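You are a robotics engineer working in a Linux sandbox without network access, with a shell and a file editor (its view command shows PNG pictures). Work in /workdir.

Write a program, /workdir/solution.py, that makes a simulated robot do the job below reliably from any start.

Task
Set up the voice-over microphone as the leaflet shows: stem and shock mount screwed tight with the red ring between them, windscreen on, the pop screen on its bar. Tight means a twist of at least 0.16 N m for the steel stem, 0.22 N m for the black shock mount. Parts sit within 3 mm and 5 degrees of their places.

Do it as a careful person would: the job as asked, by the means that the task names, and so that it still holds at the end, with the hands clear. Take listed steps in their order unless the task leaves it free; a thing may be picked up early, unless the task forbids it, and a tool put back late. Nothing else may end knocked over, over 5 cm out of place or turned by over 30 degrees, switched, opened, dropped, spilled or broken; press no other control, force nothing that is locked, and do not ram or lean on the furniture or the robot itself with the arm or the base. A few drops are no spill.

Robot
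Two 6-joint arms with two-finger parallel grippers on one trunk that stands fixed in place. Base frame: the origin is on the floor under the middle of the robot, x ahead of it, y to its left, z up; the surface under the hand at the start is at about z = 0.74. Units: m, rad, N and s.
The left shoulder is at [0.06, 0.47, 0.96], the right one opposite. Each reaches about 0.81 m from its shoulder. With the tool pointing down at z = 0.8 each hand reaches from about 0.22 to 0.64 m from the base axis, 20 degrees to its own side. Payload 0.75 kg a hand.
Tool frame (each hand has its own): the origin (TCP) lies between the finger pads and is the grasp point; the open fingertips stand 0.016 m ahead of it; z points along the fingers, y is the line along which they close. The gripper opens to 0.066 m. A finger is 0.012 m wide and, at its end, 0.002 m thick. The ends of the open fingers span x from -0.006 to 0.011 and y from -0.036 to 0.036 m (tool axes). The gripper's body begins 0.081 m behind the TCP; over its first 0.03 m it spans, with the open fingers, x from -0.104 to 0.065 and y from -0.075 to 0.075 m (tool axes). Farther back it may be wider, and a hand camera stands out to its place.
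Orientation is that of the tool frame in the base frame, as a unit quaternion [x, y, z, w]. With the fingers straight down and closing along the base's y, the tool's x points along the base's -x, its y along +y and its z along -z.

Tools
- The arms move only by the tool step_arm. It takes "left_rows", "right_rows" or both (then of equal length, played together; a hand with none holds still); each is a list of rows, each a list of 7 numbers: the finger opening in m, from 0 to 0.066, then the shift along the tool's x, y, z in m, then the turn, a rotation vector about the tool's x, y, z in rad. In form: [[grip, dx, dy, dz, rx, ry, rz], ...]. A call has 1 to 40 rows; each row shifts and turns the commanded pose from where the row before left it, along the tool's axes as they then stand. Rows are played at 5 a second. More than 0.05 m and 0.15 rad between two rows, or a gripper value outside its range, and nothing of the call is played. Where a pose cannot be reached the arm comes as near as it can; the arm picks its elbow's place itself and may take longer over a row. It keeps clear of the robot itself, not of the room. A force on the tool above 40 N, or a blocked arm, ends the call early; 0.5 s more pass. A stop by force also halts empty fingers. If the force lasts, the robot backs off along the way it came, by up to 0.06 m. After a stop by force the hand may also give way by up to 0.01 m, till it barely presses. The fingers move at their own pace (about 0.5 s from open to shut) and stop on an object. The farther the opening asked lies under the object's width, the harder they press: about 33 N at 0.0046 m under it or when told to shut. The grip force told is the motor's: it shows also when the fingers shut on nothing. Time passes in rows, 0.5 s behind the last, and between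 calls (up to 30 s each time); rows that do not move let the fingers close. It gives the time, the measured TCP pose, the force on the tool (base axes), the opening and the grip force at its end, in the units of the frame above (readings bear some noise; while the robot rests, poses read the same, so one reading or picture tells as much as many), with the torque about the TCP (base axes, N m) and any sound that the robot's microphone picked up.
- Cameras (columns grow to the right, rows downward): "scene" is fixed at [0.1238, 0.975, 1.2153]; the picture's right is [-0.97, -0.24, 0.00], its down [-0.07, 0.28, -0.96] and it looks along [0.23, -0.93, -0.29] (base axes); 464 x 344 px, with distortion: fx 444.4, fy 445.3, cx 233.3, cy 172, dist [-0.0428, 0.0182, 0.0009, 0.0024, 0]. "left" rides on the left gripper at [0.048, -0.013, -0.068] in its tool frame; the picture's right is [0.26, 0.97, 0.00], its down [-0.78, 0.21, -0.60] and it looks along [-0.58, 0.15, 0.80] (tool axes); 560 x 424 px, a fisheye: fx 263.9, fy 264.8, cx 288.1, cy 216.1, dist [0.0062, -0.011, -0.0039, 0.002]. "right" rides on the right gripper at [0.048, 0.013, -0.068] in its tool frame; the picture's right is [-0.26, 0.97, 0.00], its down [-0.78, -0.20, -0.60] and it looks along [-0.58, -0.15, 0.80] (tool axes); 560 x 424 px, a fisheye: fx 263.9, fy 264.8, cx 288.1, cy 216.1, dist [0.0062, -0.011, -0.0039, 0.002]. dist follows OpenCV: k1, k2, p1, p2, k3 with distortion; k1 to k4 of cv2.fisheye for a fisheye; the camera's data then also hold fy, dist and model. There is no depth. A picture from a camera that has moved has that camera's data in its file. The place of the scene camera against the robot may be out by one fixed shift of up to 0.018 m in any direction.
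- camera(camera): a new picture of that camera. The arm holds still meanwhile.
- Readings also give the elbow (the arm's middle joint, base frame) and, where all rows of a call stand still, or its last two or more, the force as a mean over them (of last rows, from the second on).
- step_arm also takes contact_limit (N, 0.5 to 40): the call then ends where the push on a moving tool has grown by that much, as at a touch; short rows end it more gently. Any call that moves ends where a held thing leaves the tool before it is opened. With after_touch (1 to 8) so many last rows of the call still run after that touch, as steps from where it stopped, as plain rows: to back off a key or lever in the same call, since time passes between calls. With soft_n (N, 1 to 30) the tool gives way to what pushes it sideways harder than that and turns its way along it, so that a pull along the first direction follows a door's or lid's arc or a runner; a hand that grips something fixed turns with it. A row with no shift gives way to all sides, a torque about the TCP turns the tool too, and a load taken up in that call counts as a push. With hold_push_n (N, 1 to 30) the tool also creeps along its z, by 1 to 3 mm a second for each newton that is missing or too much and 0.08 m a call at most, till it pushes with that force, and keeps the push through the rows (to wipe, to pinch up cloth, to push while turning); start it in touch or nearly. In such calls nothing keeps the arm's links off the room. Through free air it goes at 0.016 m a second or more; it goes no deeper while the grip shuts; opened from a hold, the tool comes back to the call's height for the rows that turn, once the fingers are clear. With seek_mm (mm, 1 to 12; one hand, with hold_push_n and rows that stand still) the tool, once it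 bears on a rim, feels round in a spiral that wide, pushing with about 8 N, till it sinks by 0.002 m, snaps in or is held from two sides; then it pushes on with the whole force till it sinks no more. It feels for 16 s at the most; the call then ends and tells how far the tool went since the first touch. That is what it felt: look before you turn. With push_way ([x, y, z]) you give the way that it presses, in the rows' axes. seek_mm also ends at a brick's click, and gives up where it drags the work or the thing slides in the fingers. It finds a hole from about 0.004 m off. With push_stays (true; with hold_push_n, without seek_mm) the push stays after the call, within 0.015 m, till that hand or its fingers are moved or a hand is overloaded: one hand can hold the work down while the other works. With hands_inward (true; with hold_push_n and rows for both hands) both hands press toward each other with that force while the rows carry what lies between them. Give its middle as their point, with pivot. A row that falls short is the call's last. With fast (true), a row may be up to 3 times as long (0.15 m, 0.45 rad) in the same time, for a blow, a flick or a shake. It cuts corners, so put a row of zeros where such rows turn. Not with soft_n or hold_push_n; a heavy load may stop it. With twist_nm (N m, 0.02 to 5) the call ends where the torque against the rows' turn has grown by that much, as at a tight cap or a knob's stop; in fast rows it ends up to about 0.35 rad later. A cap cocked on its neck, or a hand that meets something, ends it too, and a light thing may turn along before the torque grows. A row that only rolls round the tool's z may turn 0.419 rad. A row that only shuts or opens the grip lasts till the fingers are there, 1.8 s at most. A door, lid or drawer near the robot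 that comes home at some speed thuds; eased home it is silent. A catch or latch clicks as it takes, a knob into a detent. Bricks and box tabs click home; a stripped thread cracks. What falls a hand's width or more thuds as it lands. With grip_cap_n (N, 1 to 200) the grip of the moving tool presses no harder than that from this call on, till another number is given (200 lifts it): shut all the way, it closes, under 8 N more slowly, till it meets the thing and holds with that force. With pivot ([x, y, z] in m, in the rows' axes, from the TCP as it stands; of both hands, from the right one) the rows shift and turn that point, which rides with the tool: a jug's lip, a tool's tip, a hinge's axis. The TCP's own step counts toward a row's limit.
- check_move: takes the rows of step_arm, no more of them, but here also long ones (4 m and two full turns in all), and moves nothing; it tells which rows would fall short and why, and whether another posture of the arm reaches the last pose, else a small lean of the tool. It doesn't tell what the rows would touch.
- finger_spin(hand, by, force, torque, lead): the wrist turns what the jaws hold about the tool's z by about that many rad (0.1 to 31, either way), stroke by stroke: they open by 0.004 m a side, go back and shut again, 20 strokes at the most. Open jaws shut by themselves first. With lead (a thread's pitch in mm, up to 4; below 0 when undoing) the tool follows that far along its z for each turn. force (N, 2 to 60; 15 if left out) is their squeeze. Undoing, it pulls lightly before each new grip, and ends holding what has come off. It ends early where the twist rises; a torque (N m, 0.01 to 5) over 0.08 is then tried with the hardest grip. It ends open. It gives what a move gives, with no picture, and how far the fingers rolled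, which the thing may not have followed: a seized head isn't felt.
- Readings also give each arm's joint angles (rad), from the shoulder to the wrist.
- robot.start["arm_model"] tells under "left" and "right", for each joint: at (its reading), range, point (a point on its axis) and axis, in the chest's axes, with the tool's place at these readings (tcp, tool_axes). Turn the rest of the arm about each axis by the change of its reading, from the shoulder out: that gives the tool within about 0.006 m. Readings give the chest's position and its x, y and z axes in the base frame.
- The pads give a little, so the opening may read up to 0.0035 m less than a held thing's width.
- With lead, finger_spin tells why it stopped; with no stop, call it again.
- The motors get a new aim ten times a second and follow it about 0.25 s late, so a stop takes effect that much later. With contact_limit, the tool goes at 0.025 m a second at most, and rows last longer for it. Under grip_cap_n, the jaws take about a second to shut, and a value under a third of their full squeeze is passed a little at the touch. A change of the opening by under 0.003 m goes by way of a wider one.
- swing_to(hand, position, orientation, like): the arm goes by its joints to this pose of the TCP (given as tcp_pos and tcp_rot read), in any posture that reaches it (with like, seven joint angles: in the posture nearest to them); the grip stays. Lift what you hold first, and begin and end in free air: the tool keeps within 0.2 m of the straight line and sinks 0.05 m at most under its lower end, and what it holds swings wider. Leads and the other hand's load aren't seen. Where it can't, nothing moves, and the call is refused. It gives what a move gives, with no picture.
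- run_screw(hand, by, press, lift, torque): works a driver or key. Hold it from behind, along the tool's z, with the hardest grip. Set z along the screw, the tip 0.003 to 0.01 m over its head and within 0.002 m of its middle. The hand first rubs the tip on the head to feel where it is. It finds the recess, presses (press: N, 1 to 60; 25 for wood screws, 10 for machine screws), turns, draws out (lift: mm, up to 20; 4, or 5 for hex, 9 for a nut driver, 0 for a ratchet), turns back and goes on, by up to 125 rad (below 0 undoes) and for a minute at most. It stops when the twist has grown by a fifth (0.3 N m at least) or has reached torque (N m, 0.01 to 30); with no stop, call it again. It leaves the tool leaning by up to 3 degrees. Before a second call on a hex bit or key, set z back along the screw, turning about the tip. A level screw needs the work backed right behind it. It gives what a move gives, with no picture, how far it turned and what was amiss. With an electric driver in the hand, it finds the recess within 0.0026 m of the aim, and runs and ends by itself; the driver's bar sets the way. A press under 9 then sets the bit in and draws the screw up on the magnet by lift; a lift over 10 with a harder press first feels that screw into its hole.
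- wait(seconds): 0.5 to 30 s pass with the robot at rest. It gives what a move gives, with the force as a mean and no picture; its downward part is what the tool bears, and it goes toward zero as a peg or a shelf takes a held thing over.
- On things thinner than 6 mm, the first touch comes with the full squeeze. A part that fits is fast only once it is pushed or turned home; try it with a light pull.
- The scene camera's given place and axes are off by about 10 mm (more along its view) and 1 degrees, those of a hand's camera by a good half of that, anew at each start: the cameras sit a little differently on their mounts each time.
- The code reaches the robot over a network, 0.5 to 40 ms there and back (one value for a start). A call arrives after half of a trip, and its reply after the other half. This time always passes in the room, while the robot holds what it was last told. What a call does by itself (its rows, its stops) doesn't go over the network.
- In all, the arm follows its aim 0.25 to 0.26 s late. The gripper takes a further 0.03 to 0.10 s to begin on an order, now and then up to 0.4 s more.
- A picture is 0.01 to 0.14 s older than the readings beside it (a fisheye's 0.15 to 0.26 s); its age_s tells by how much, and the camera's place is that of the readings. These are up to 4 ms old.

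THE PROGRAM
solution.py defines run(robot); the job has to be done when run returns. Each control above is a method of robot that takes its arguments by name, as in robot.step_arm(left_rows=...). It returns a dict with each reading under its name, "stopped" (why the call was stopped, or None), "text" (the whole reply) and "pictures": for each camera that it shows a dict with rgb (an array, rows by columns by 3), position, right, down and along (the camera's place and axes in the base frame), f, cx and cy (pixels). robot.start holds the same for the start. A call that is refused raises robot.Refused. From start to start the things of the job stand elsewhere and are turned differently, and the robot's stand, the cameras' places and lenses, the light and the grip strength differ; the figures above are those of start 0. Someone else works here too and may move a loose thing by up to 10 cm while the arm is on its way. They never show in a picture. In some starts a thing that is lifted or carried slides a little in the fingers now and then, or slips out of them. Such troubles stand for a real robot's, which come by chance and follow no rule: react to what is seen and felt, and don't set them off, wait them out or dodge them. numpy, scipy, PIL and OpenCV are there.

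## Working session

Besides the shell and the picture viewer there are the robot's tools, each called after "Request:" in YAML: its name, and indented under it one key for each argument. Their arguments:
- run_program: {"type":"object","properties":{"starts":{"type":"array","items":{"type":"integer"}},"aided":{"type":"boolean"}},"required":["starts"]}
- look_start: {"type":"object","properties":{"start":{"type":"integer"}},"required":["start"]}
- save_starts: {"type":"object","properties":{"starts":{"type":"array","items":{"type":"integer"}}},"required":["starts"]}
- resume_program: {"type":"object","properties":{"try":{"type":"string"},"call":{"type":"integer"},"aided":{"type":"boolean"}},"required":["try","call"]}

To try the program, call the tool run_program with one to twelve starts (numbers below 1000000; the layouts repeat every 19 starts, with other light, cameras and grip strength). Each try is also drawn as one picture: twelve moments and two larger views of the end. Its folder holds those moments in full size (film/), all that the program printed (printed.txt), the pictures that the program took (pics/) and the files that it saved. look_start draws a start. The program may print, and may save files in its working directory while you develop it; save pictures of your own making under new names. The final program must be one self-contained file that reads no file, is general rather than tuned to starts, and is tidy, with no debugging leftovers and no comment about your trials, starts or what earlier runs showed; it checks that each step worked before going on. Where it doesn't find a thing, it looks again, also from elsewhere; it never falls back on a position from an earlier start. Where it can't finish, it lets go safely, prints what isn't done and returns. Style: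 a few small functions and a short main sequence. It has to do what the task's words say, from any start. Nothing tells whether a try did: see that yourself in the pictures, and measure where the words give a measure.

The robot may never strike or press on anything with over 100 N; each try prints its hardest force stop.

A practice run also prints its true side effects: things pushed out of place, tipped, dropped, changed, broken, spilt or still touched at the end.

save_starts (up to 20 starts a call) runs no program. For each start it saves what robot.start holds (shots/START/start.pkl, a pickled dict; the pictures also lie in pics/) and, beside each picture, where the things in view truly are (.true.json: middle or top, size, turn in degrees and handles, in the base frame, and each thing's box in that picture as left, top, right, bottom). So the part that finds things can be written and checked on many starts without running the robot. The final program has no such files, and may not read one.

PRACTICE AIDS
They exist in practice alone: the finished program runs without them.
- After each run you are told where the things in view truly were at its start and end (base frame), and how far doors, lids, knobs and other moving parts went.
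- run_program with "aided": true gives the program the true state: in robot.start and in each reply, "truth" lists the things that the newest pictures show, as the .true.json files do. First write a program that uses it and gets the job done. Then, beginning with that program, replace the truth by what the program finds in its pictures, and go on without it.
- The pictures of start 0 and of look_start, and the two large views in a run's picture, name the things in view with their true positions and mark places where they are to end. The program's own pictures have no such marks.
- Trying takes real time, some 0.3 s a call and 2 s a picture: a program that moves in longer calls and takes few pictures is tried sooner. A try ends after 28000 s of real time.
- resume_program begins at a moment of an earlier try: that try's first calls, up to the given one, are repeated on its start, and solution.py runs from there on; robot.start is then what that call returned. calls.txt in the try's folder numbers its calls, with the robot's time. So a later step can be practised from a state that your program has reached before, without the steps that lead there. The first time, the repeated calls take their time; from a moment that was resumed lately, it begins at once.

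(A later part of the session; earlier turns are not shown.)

```bash
cd /workdir && ls && cat mk.sh && wc -l src/* dev/*
```

```text
__pycache__
dev
mk.sh
pics
runs
shots
solution.py
src
start0
#!/bin/bash
# mk.sh [main file] : dev build with hooks
cd /workdir; cat src/[a-y]_*.py ${1:-src/z_main.py} dev/hooks.py > solution.py; python3 -m py_compile solution.py
  166 src/a_geom.py
  146 src/b_vision.py
  156 src/c_arm.py
   20 dev/arm1.py
   50 dev/base.py
   50 dev/common.py
   23 dev/fing1.py
   25 dev/fing2.py
   36 dev/fing3.py
   39 dev/hooks.py
   31 dev/kin.py
   11 dev/lag.py
   12 dev/lib.py
   81 dev/lib0.py
  184 dev/lib1.py
   11 dev/ov.py
   26 dev/show.py
    7 dev/survey.pkl
   53 dev/survey.py
   14 dev/survey2.pkl
   38 dev/survey2.py
   27 dev/t1.py
   72 dev/t2.py
   62 dev/t3.py
  103 dev/vis.py
 1443 total
```

```bash
cd /workdir && cat src/a_geom.py src/b_vision.py
```

```text
"""Assemble the voice-over microphone in the order of its leaflet.

All places are in the board's frame: its origin lies under the middle of the foot, on the
board's top. The hand cameras find that frame, and each part in it, by fitting the parts'
outlines to the edges in their pictures. Each fit also corrects the arm's readings.
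"""
import itertools

import cv2
import numpy as np
from scipy.spatial.transform import Rotation


class Failed(Exception):
    """A step did not work out."""


# ---------------------------------------------------------------- poses

def pose(R=np.eye(3), p=(0, 0, 0)):
    T = np.eye(4)
    T[:3, :3], T[:3, 3] = R, p
    return T


def shift(x=0.0, y=0.0, z=0.0):
    return pose(p=(x, y, z))


def turn(axis, angle):
    i, j = {"x": (1, 2), "y": (2, 0), "z": (0, 1)}[axis]
    T = np.eye(4)
    T[i, i] = T[j, j] = np.cos(angle)
    T[j, i], T[i, j] = np.sin(angle), -np.sin(angle)
    return T


def twist(v):
    return pose(cv2.Rodrigues(np.array(v[3:], float))[0], v[:3])


def untwist(T):
    return np.r_[T[:3, 3], Rotation.from_matrix(T[:3, :3]).as_rotvec()]


def inv(T):
    return pose(T[:3, :3].T, -T[:3, :3].T @ T[:3, 3])


def at(T, points):
    """Points carried by a pose, or by each of a stack of poses."""
    return np.asarray(points) @ np.swapaxes(T[..., :3, :3], -1, -2) + T[..., None, :3, 3]


def length(v):
    return np.linalg.norm(v, axis=-1)


def unit(v):
    return v / (length(v)[..., None] + 1e-12)


def lean(T):
    """Degrees between a pose's z and the vertical."""
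    return np.degrees(np.arccos(np.clip(T[2, 2], -1, 1)))


def grid(*axes):
    return np.array(list(itertools.product(*axes)))


# ---------------------------------------------------------------- shapes

def segment(a, b, gap):
    """Rows of point and direction along a straight edge."""
    a, b = np.array(a, float), np.array(b, float)
    n = max(2, int(length(b - a) / gap))
    return np.c_[a + np.outer((np.arange(n) + 0.7) / (n + 0.4), b - a), np.tile(unit(b - a), (n, 1))]


class Solid:
    """A block (two widths) or a rod (one) between two heights, given in mm.

    `marks` names the edges that show: t for top, b for bottom, s for sides. A hole has only
    its rim and hides nothing.
    """

    def __init__(self, width, z0, z1, marks="tbs", T=np.eye(4), gap=2.0, hole=False):
        self.round = np.isscalar(width)
        self.lo = np.r_[-np.ones(2) * width / 2, z0] / 1000
        self.hi = np.r_[np.ones(2) * width / 2, z1] / 1000
        self.marks, self.T, self.gap, self.hole = marks, T, gap / 1000, hole

    def moved(self, T):
        other = object.__new__(Solid)
        other.__dict__.update(self.__dict__, T=T @ self.T)
        return other

    def edges(self, eye):
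        eye, r = at(inv(self.T), eye)[0], self.hi[0]
        levels = [z for z, mark in ((self.lo[2], "b"), (self.hi[2], "t")) if mark in self.marks]
        if self.round:
            a = np.arange(0, 2 * np.pi, self.gap / r)
            c, s = np.cos(a), np.sin(a)
            rows = [np.c_[r * c, r * s, z + 0 * a, -s, c, 0 * a] for z in levels]
            a = np.arctan2(eye[1], eye[0]) + np.array([-1, 1]) * np.arccos(r / max(r, length(eye[:2])))
            corners = r * np.c_[np.cos(a), np.sin(a)]
        else:
            corners = self.hi[:2] * [[1, 1], [-1, 1], [-1, -1], [1, -1]]
            rows = [segment([*corners[i - 1], z], [*corners[i], z], self.gap) for z in levels for i in range(4)]
        if "s" in self.marks:
            rows += [segment([*c, self.lo[2]], [*c, self.hi[2]], self.gap) for c in corners]
        E = np.vstack(rows + [np.zeros((0, 6))])
        return np.c_[at(self.T, E[:, :3]), E[:, 3:] @ self.T[:3, :3].T]

    def hides(self, eye, points, grow):
        eye = at(inv(self.T), eye)[0]
        d = at(inv(self.T), points) - eye + 1e-12
        a, b = (self.lo - grow - eye) / d, (self.hi + grow - eye) / d
        enter, leave = np.minimum(a, b).max(1), np.maximum(a, b).min(1)
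        if self.round:
            A, B = (d[:, :2] ** 2).sum(1), d[:, :2] @ eye[:2]
            root = np.sqrt(np.maximum(B * B - A * (eye[:2] @ eye[:2] - (self.hi[0] + grow) ** 2), 0))
            enter, leave = np.maximum(enter, (-B - root) / A), np.minimum(leave, (-B + root) / A)
        return (np.maximum(enter, 0) < np.minimum(leave, 1)) & (not self.hole)

    def distance(self, points):
        p = at(inv(self.T), points)
        d = np.maximum(self.lo - p, p - self.hi)
        if self.round:
            d = np.c_[length(p[:, :2]) - self.hi[0], d[:, 2]]
        return length(np.maximum(d, 0)) + np.minimum(d.max(1), 0)


def placed(shape, T):
    return [solid.moved(T) for solid in shape]


def outline(solids, eye, blockers=()):
    """The edges of the solids that can be seen from the eye."""
    E = np.vstack([solid.edges(eye) for solid in solids])
    for group, grow in ((solids, -5e-5), (blockers, 1.5e-3)):
        for solid in group:
            E = E[~solid.hides(eye, E[:, :3], grow)]
    return E


STUD, SOCKET = shift(0.030), shift(-0.042)
MIC_HOLDER, BAR_HOLDER = shift(0.060, -0.115), shift(-0.070, -0.110)
BOARD = [Solid((238.6, 499.6), -9, 0, "t", gap=8), Solid((139.4, 109.4), 0, 19.5, gap=3),
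         Solid((17.4, 23.4), 19.5, 27.4, T=SOCKET), Solid((7.2, 13.1), 27, 27.5, "t", SOCKET, hole=True),
         Solid(8, 19.5, 30, "", STUD), Solid((25.7, 31.7), 0, 21.5, T=BAR_HOLDER, gap=4),
         Solid(47.6, 0, 15.7, T=MIC_HOLDER, gap=4)]
DISC = shift(z=0.070) @ turn("y", np.pi / 2)
SHAPES = {
    "stem": [Solid(24.8, 0, 60), Solid(7.6, 60, 80.5, "ts")],
    "ring": [Solid(37.8, 0, 12), Solid(8.9, 11, 12.1, "t", hole=True)],
    "mount": [Solid(24.8, 0, 18, "bs"), Solid(40, 18, 42), Solid(59.8, 30, 42, gap=2.5),
              Solid(32.7, 41, 42.1, "t", hole=True)],
    "microphone": [Solid(32, 0, 88, gap=2.5), Solid(31, 88, 123, "s", gap=2.5), Solid(25, 123, 130, "")],
    "windscreen": [Solid(49.6, 0, 44, "bs"), Solid(44, 44, 53, ""), Solid(30, 53, 58, "")],
    "bar": [Solid((5.6, 11.6), 0, 149.7, gap=2.5)],
    "pop screen": [Solid((15.4, 21.4), 0, 28, "bs"), Solid(87.7, -6, 6, T=DISC, gap=3)],
}


# ---------------------------------------------------------------- pictures

# One finger in the tool's frame, in mm from its pad: sharp edges, and slices (x0, x1, y0, y1, z).
FINGER_EDGES = np.array([[[-2.65, 0.0, 16.4], [-23.9, 5.87, -42.0]], [[-2.0, -0.2, 16.6], [7.2, 0.06, 17.2]],
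                         [[7.37, 2.64, 16.16], [16.39, 21.71, -28.47]]]) / 1000
FINGER_SLICES = np.array([[-3, 8, -0.5, 2.5, 17.5], [-21, 18, 4, 24, -33], [-26, 26, 5, 32, -45],
                          [-25, 25, 5, 35, -58], [-17, 22, 5, 45, -85]]) / 1000


class View:
    """One picture of a hand's fisheye camera."""

    def __init__(self, picture):
        rgb = picture["rgb"].astype(np.float32)
        self.rgb = rgb * np.float32(190 / max(np.percentile(rgb.mean(2), 95), 40))
        self.focal = np.array([picture["f"], picture["fy"]])
        self.centre = np.array([picture["cx"], picture["cy"]])
        self.dist = picture["dist"]
        axes = Rotation.from_matrix(np.c_[picture["right"], picture["down"], picture["along"]])
        self.told = pose(axes.as_matrix(), picture["position"])
        self.free = np.zeros(rgb.shape[:2], np.uint8)
        cv2.circle(self.free, tuple(int(c) for c in self.centre), int(1.03 * self.focal[0]), 1, -1)
        cv2.rectangle(self.free, (0, 0), (rgb.shape[1] - 1, rgb.shape[0] - 1), 0, 6)

    def project(self, X):
        r = np.hypot(X[..., 0], X[..., 1]) + 1e-12
        a = np.arctan2(r, X[..., 2])
        bent = a * np.polyval([*self.dist[::-1], 1], np.minimum(a, 1.25) ** 2)
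        return X[..., :2] * (bent / r)[..., None] * self.focal + self.centre

    def mask_fingers(self, mount, width):
        for side, i in itertools.product((1, -1), range(len(FINGER_SLICES) - 1)):
            corners = np.vstack([grid(s[:2], side * (s[2:4] + width / 2), s[4:]) for s in FINGER_SLICES[i:i + 2]])
            points = (corners[:, None] + corners).reshape(-1, 3) / 2
            hull = cv2.convexHull(self.project(at(inv(mount), points)).astype(np.int32))
            cv2.fillConvexPoly(self.free, hull, 0)
            cv2.polylines(self.free, [hull], True, 0, 5)

    def lookup(self, image, px):
        ij = np.clip(px + 0.5, 0, np.array(image.shape[1::-1]) - 1).astype(int)
        return image[ij[..., 1], ij[..., 0]]

    def trace(self, T, E):
        """Where edge points show in the picture, and the edge's normal there."""
        px = self.project(at(T, E[:, :3]))
        return px, unit(self.project(at(T, E[:, :3] + 1e-4 * E[:, 3:])) - px)[..., ::-1] * [1, -1]

    def steps(self, px, normal, span):
        """Offsets and weights of the clearest colour steps along each normal."""
        s = np.arange(-span - 1, span + 1.01, 0.5)
        profile = 0
        for along in (-1.2, 0, 1.2):
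            xy = (px + along * normal[:, ::-1] * [-1, 1])[:, None] + s[:, None] * normal[:, None]
            profile = profile + cv2.remap(self.rgb, xy.astype(np.float32), None, cv2.INTER_CUBIC) / 3
        change = profile[:, 2:] - profile[:, :-2]
        g = np.sqrt(change.mean(2) ** 2 + 4 * change.var(2))
        a, b, c = g[:, :-2], g[:, 1:-1], g[:, 2:]
        offset = s[2:-2] + np.clip(0.25 * (a - c) / np.minimum(a - 2 * b + c, -1e-6), -0.5, 0.5)
        strength = ((b >= a) & (b > c)) * np.maximum(b - 2.5, 0)
        best = np.argsort(-strength, axis=1)[:, :int(2 + span / 6)]
        return np.take_along_axis(offset, best, 1), np.take_along_axis(strength / (strength + 5), best, 1)

    def tint(self, name):
        """How strongly each pixel has a kind of colour, from 0 to 1."""
        r, g, b = np.moveaxis(cv2.GaussianBlur(self.rgb, (0, 0), 0.8), 2, 0)
        total = r + g + b + 30
        value = {"wood": lambda: ((r - b) / total - 0.04) * 12, "red": lambda: ((r - g) / total - 0.12) * 8,
                 "blue": lambda: ((b - r) / total - 0.08) * 8, "dark": lambda: (360 - total) / 160,
                 "any": lambda: np.log(total / 40) / 3}[name]()
        return np.clip(value, 0, 1)


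def scan(view, image, E, poses, width, full):
    """For each candidate pose, the share of the edges across which the image changes by `full`."""
    scores = []
    for chunk in np.array_split(poses, 1 + len(poses) * len(E) // 200000):
        px, normal = view.trace(chunk, E)
        change = abs(view.lookup(image, px + width * normal) - view.lookup(image, px - width * normal))
        seen = view.lookup(view.free, px)
        scores.append((np.minimum(change / full, 1) * seen).sum(1) / (seen.sum(1) + 0.25 * len(E)))
    return np.concatenate(scores)


class Fit:
    """Lays an outline on a picture's edges.

    The outline's pose in the camera is `guess @ twist(spread @ u)`, with u held near zero by
    a unit normal prior. `edges(eye)` gives the outline as seen from a point. `share` tells how
    much of it lies on edges in the end, and `info` how firmly the picture fixes u.
    """
    NOISE = 1.0

    def __init__(self, view, edges, guess, spread):
        self.view, self.edges, self.guess, self.spread = view, edges, guess, spread
        self.u = np.zeros(spread.shape[1])
        self.share, self.count, self.info = 0.0, 0, np.zeros((len(self.u),) * 2)
        for width in (1.0, 0.25, 0, 0):
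            self.improve(width)
        self.change = twist(spread @ self.u)

    def improve(self, width):
        view, k = self.view, len(self.u)
        T = self.guess @ twist(self.spread @ self.u)
        E = self.edges(inv(T)[:3, 3])
        E = E[view.lookup(view.free, view.project(at(T, E[:, :3]))) > 0]
        if len(E) < 12:
            return
        px, normal = view.trace(T, E)
        nudged = np.array([self.guess @ twist(self.spread @ (self.u + 1e-3 * e)) for e in np.eye(k)])
        J = ((view.project(at(nudged, E[:, :3])) - px) * normal).sum(2).T * 1e3
        span = np.clip(np.ceil(2.5 * width * np.percentile(length(J), 90)), 2, 36)
        offsets, weights = view.steps(px, normal, span)
        du = np.random.default_rng(0).normal(size=(80 if span > 3 else 1, k)) * width
        du[0] = 0
        for scale in np.geomspace(max(span / 4, 1), 0.6, 9):
            moved = du @ J.T
            fits = weights / (1 + ((offsets - moved[..., None]) / scale) ** 2) ** 1.5
            w = fits.max(2)
            aim = offsets[np.arange(len(E)), fits.argmax(2)]
            info = (w[:, None] * J.T) @ J / self.NOISE ** 2
            du = np.linalg.solve(info + np.eye(k), ((w * aim) @ J / self.NOISE ** 2 - self.u)[..., None])[..., 0]
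        best = np.argmax(w.sum(1) - 0.5 * length(self.u + du) ** 2)
        self.u, self.info, self.count = self.u + du[best], info[best], len(E)
        self.share = np.mean(((abs(offsets - moved[best, :, None]) < 1.1) & (weights > 0.2)).any(1))


def finger_outline(width):
    return np.vstack([segment(*((edge + [0, width / 2, 0]) * [1, side, 1]), 0.0012)
                      for edge in FINGER_EDGES for side in (1, -1)])


def find_mount(views, widths, told):
    """The camera's true pose on the hand, from where the fingers show in its pictures."""
    across, along = np.linspace(-0.015, 0.015, 25), np.linspace(-0.027, 0.027, 28)
    poses = np.array([shift(*v) @ inv(told) for v in grid(across, across, along)])
    score = sum(scan(view, view.tint("dark"), finger_outline(width)[::3], poses, 4, 0.5)
                for view, width in zip(views, widths))
    guess, spread = poses[score.argmax()], np.diag([0.002] * 3 + [0.012] * 3)
    fits = [Fit(view, lambda eye, w=width: finger_outline(w), guess, spread) for view, width in zip(views, widths)]
    fits = [fit for fit in fits if fit.share > 0.55]
    if not fits:
        raise Failed("the fingers are not recognised in the hand's camera")
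    u = np.linalg.solve(np.eye(6) + sum(f.info for f in fits), sum((f.info + np.eye(6)) @ f.u for f in fits))
    return inv(guess @ twist(spread @ u))
```

```bash
cd /workdir && cat src/c_arm.py dev/common.py dev/hooks.py
```

```text
# ---------------------------------------------------------------- arms

OPEN = 0.066
UPPER, CRANK, FORE, HAND = 0.3, 0.05955, 0.3, 0.1998
BOARD_TOP = 0.749


class Chain:
    """The six joints of one arm."""

    def __init__(self, start, side):
        self.sign = start["arm_model"][side]["axis"][0][2]
        self.shoulder = np.add(start["chest position"], start["arm_model"][side]["point"][1])

    def links(self, q):
        steps = [shift(*self.shoulder) @ turn("z", self.sign * q[0]), turn("y", q[1]),
                 shift(CRANK, 0, UPPER) @ turn("y", q[2]), shift(z=FORE) @ turn("z", self.sign * q[3]),
                 turn("y", q[4]), shift(z=HAND) @ turn("z", self.sign * q[5])]
        return list(itertools.accumulate(steps, np.matmul))

    def forward(self, q):
        return self.links(q)[-1]

    def jacobian(self, q):
        links = self.links(q)
        axes = [T[:3, 1] if i in (1, 2, 4) else self.sign * T[:3, 2] for i, T in enumerate(links)]
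        return np.array([np.r_[np.cross(a, links[-1][:3, 3] - T[:3, 3]), a] for a, T in zip(axes, links)]).T

    def wrist(self, T):
        return T[:3, 3] - HAND * T[:3, 2] - self.shoulder

    def inverse(self, T):
        w, upper = self.wrist(T), np.hypot(UPPER, CRANK)
        d = min(length(w), upper + FORE - 1e-4)
        heading, pitch = np.arctan2(w[1], w[0]), np.arctan2(length(w[:2]), w[2])
        a = pitch - np.arccos((upper ** 2 + d * d - FORE ** 2) / (2 * upper * d)) - np.arctan2(CRANK, UPPER)
        b = pitch + np.arccos((FORE ** 2 + d * d - upper ** 2) / (2 * FORE * d))
        M = (turn("z", heading) @ turn("y", b)).T @ T
        return np.array([self.sign * heading, a, b - a, self.sign * np.arctan2(M[1, 2], M[0, 2]),
                         np.arccos(np.clip(M[2, 2], -1, 1)), self.sign * np.arctan2(M[2, 1], -M[2, 0])])


class Calibration:
    """A Kalman filter for where the fingers truly are over the board at given joint readings.

    Its state: the board's place and heading, six joint offsets, the sag of three joints, the
    fingers' offset on the wrist, and a remainder that holds only near the last picture's place.
    """
    SPREAD = np.r_[0.02, 0.02, 0.004, 0.05, [0.025] * 6, [0.006] * 3, [0.001] * 3, [0.007] * 3,
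                   [0.0007] * 3, [0.002] * 3]

    def __init__(self, chain, x, y, heading):
        self.chain, self.last = chain, np.zeros(6)
        self.state = np.r_[x, y, BOARD_TOP, heading, np.zeros(21)]
        self.cov = np.diag(self.SPREAD ** 2)

    def terms(self, q, s):
        sag = np.sin([q[1] + 0.2, q[1] + q[2], q[1] + q[2] + q[4] * np.cos(q[3])])
        offsets = s[4:10] + [0, s[10] * (sag[0] + sag[1] / 2), s[11] * (sag[1] + sag[2] / 3), 0, s[12] * sag[2], 0]
        return shift(*s[:3]) @ turn("z", s[3]), offsets, twist(s[13:19] + s[19:])

    def tool(self, q, state=None):
        board, offsets, fingers = self.terms(q, self.state if state is None else state)
        return inv(board) @ self.chain.forward(q + offsets) @ fingers

    def joints(self, T):
        board, offsets, fingers = self.terms(self.last, self.state)
        q = self.chain.inverse(board @ T @ inv(fingers))
        return q - self.terms(q - offsets, self.state)[1]

    def correct(self, q, mount, view, edges):
        """Fits the known outlines in a picture and learns from it, if they fit."""
        keep = np.exp(-0.02 - length((q - self.last) * [4, 4, 3, 1, 1, 1]))
        fade = np.r_[np.ones(19), np.full(6, keep)]
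        state = self.state * fade
        cov = self.cov * np.outer(fade, fade) + np.diag(self.SPREAD ** 2 * (1 - fade ** 2))
        camera = self.tool(q, state) @ mount
        A = np.array([untwist(camera @ inv(self.tool(q, state + 1e-5 * e) @ mount)) for e in np.eye(25)]).T * 1e5
        spread = np.linalg.cholesky(A @ cov @ A.T)
        fit = Fit(view, edges, inv(camera), spread)
        if fit.share < 0.55 or fit.count < 30:
            return False
        gain = cov @ A.T @ np.linalg.inv(spread).T
        self.state, self.last = state + gain @ fit.u, q
        self.cov = cov - gain @ (np.eye(6) - np.linalg.inv(np.eye(6) + fit.info)) @ gain.T
        return True


def between(A, B, step, angle):
    """Evenly spaced poses on the straight way from A to B, without A."""
    d = untwist(inv(A) @ B)
    n = int(max(length(d[:3]) / step, length(d[3:]) / angle)) + 1
    return [A @ twist(d * (i + 1) / n) for i in range(n)]


class Hand:
    """One arm with its gripper and camera."""

    def __init__(self, robot, side):
        self.robot, self.side, self.chain = robot, side, Chain(robot.start, side)
        self.read(robot.start)
        self.aim, self.grip, self.trim = self.reading, OPEN, np.zeros(6)
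        self.mount = inv(self.reading) @ View(robot.start["pictures"][side]).told
        self.calibration = Calibration(self.chain, 0, 0, 0)

    def read(self, reply):
        side = self.side
        self.reply, self.width = reply, reply[side + "_width"]
        self.reading = pose(Rotation.from_quat(reply[side + "_tcp_rot"]).as_matrix(), reply[side + "_tcp_pos"])
        self.q = self.chain.inverse(self.reading)

    @property
    def tool(self):
        return self.calibration.tool(self.q)

    def play(self, aims, **options):
        """Sends the commanded pose through these poses of the base frame, one a row."""
        for i in range(0, len(aims), 40):
            part = [self.aim] + aims[i:i + 40]
            rows = [[self.grip, *untwist(inv(A) @ B).tolist()] for A, B in zip(part, part[1:])]
            self.read(self.robot.step_arm(**{self.side + "_rows": rows}, **options))
            self.aim = part[-1]
            if self.reply["stopped"] or "short" in self.reply["text"]:
                self.aim = self.reading
                return False
        return True

    def move(self, *poses, step=0.03, angle=0.13, **options):
        way = [self.calibration.tool(self.chain.inverse(self.aim) - self.trim)]
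        for T in poses:
            way += between(way[-1], T, step, angle)
        return self.play([self.chain.forward(self.calibration.joints(T) + self.trim) for T in way[1:]], **options)

    def set_grip(self, width):
        self.grip = width
        self.play([self.aim])

    def picture(self):
        self.read(self.robot.wait(seconds=0.5))
        return View(self.robot.camera(camera=self.side)["pictures"][self.side])


def stance(heading, tilt):
    """The tool pointing down, then leant forward by `tilt` toward `heading` (degrees)."""
    return turn("z", np.radians(heading)) @ turn("y", np.radians(180 - tilt))


def find_board(hand, view):
    """The board's rough place and heading in the base frame."""
    guesses = grid(np.arange(0.26, 0.64, 0.008), np.arange(-0.26, 0.2, 0.008), np.radians(np.arange(-18, 19, 3)))
    camera = inv(hand.reading @ hand.mount)
    poses = np.array([camera @ shift(x, y, BOARD_TOP) @ turn("z", a) for x, y, a in guesses])
    E = outline(BOARD[:2], np.array([0, 0, 1.0]))[::4]
    return guesses[scan(view, view.tint("wood"), E, poses, 9, 0.7).argmax()]


TINT = {"stem": "wood", "ring": "red", "mount": "dark", "windscreen": "blue", "pop screen": "dark", 'bar': 'any', 'microphone': 'any'}
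HOME = {"stem": shift(-.07, .11), "ring": shift(-.07, .19), "mount": shift(.045, .15), "microphone": MIC_HOLDER, "windscreen": shift(.05, -.195), "bar": BAR_HOLDER, "pop screen": shift(-.06, -.185)}
PARTS = dict(HOME); HELD = {}; FIRM = {'microphone'}
def solids(names): return [s for n in names for s in placed(SHAPES[n], PARTS[n])]
def look(H):
    v = H.picture(); v.mask_fingers(H.mount, H.width)
    for n, G in HELD.items(): PARTS[n] = H.tool @ G
    H.calibration.correct(H.q, H.mount, v, lambda eye: outline(BOARD + solids(FIRM), eye, solids(set(PARTS) - FIRM)))
    for n, G in HELD.items(): PARTS[n] = H.tool @ G
    v.camera = H.tool @ H.mount
    return v
def refit(v, name, sig):
    P = PARTS[name]
    f = Fit(v, lambda eye: outline(SHAPES[name], eye, placed(solids(set(PARTS) - {name}) + BOARD[1:], inv(P))), inv(v.camera) @ P, np.diag(sig)[:, np.array(sig) > 0])
    PARTS[name] = P @ f.change; dbg(name, mm(PARTS[name])); return f
def search(v, name):
    P = PARTS[name]
    g = grid(np.arange(-.05, .05, .002), np.arange(-.05, .05, .002))
    E = outline(SHAPES[name], (inv(P) @ v.camera)[:3, 3])
    sc = scan(v, v.tint(TINT[name]), E, np.array([inv(v.camera) @ P @ shift(*a) for a in g]), 2.5, 0.4)
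    PARTS[name] = P @ shift(*g[sc.argmax()]); refit(v, name, [.002, .002, 0, 0, 0, 0])
def settle(H, T, tol=0.001, n=8):
    for i in range(n):
        e = (H.tool - T)[:3, 3]; dbg('settle', (e * 1e3).round(1), np.degrees(length(untwist(inv(T) @ H.tool)[3:])).round(1), (H.trim * 1e3).round())
        if length(e) < tol: break
        q = H.calibration.joints(T); H.trim = H.trim + 0.8 * (q - H.q)
        H.play([H.chain.forward(q + H.trim)])
def truth(H, name):
    t = [t for t in H.reply.get('truth', []) if t['name'].endswith(name)]
    return [(t['centre'], t['yaw'], t['tilt'], t['foot_top_z']) for t in t]
def st(H, tag, name):
    r = H.reply; dbg(tag, ((H.tool @ HELD.get(name, np.eye(4)))[:3, 3] * 1e3).round(1), 'F', r[H.side + '_force'], r[H.side + '_wrist_torque'], 'w', H.width, r[H.side + '_grasp_force'], truth(H, name))
def wake(H, p, az):
    H.move(shift(*p) @ stance(az, -5))
    v1 = H.picture(); H.set_grip(0.045); v2 = H.picture(); w2 = H.width; H.set_grip(OPEN)
    H.mount = find_mount([v1, v2], [OPEN, w2], H.mount)
    v1.mask_fingers(H.mount, OPEN)
    b = find_board(H, v1); dbg(b)
    H.calibration = Calibration(H.chain, *b)
def pick(H, name, z, az, tilt, pad=(0.003, 0, 0.004)):
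    G = lambda: PARTS[name] @ shift(z=z) @ stance(az, tilt) @ inv(shift(*pad))
    H.move(shift(z=.05) @ G()); refit(look(H), name, [.002, .002, 0, 0, 0, 0]); settle(H, shift(z=.05) @ G(), n=1)
    H.move(G(), step=.008); settle(H, G(), n=5); refit(look(H), name, [.001, .001, 0, 0, 0, 0])
    H.set_grip(0); refit(look(H), name, [.001, .001, 0, 0, 0, 0]); HELD[name] = inv(H.tool) @ PARTS[name]; st(H, 'shut', name); dbg(mm(HELD[name]))
    H.move(shift(z=.05) @ G(), step=.015)
def inhand(H, name):
    refit(look(H), name, [.001] * 3 + [.02, .02, 0]); HELD[name] = inv(H.tool) @ PARTS[name]; dbg('held', mm(HELD[name]))
def over(H, name, S, az):
    T = inv(HELD[name]); a = np.arctan2(-T[0, 1], T[1, 1])
    return S @ turn('z', np.radians(az) - a) @ T

# ---- dev hooks
import pickle as _pk, traceback as _tb, sys as _sys, time as _time
np.set_printoptions(linewidth=200, suppress=True)
_LOG = {'calls': [], 'fits': [], 'npic': 0}
_OUT = open('dbg.txt', 'w')
def dbg(*a):
    print(f"[{len(_LOG['calls'])} p{_LOG['npic']-1} {_LOG.get('t', 0):.0f}s]", *a, file=_OUT, flush=True)
class _Proxy:
    def __init__(s, r): s._r = r; s.start = r.start; s.Refused = r.Refused
    def __getattr__(s, n):
        def f(**kw):
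            r = getattr(s._r, n)(**kw)
            _LOG['npic'] += len(r.get('pictures', {})); _LOG['t'] = r.get('time_s', _LOG.get('t', 0))
            _LOG['calls'].append((n, kw, {k: v for k, v in r.items() if k != 'pictures'}))
            extra = [l for l in r['text'].split('\n') if not l.startswith(('time_s', 'left_', 'right_', 'chest', 'taken', 'stops so far')) and 'joints allow' not in l]
            if extra: dbg('  <<', n, ' | '.join(extra)[:400])
            return r
        return f
_fit0 = Fit.__init__
def _fit(self, view, edges, guess, spread, *a, **k):
    _fit0(self, view, edges, guess, spread, *a, **k)
    T = guess @ self.change; fr = _sys._getframe(1); tag = fr.f_code.co_name + ':' + str(fr.f_locals.get('name', ''))
    _LOG['fits'].append(dict(pic=getattr(view, 'idx', -1), tag=tag, T=T, E=edges(inv(T)[:3, 3]).astype(np.float32), guess=guess, spread=spread, share=self.share, free=np.packbits(view.free)))
    dbg(f'  fit {tag} share {self.share:.2f} n {self.count} |u| {length(self.u):.1f} d', (spread @ self.u * 1e3).round(1))
Fit.__init__ = _fit
_view0 = View.__init__
def _view(self, *a):
    _view0(self, *a); self.idx = _LOG['npic'] - 1
View.__init__ = _view
def mm(T): return np.r_[(T[:3, 3] * 1e3).round(2), np.degrees(untwist(T)[3:]).round(2)]
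_run0 = run
def run(robot):
    try:
        _run0(_Proxy(robot))
    except BaseException:
        dbg(_tb.format_exc()); raise
    finally:
        dbg('cpu', _time.process_time()); _pk.dump(_LOG, open('log.pkl', 'wb'))
```

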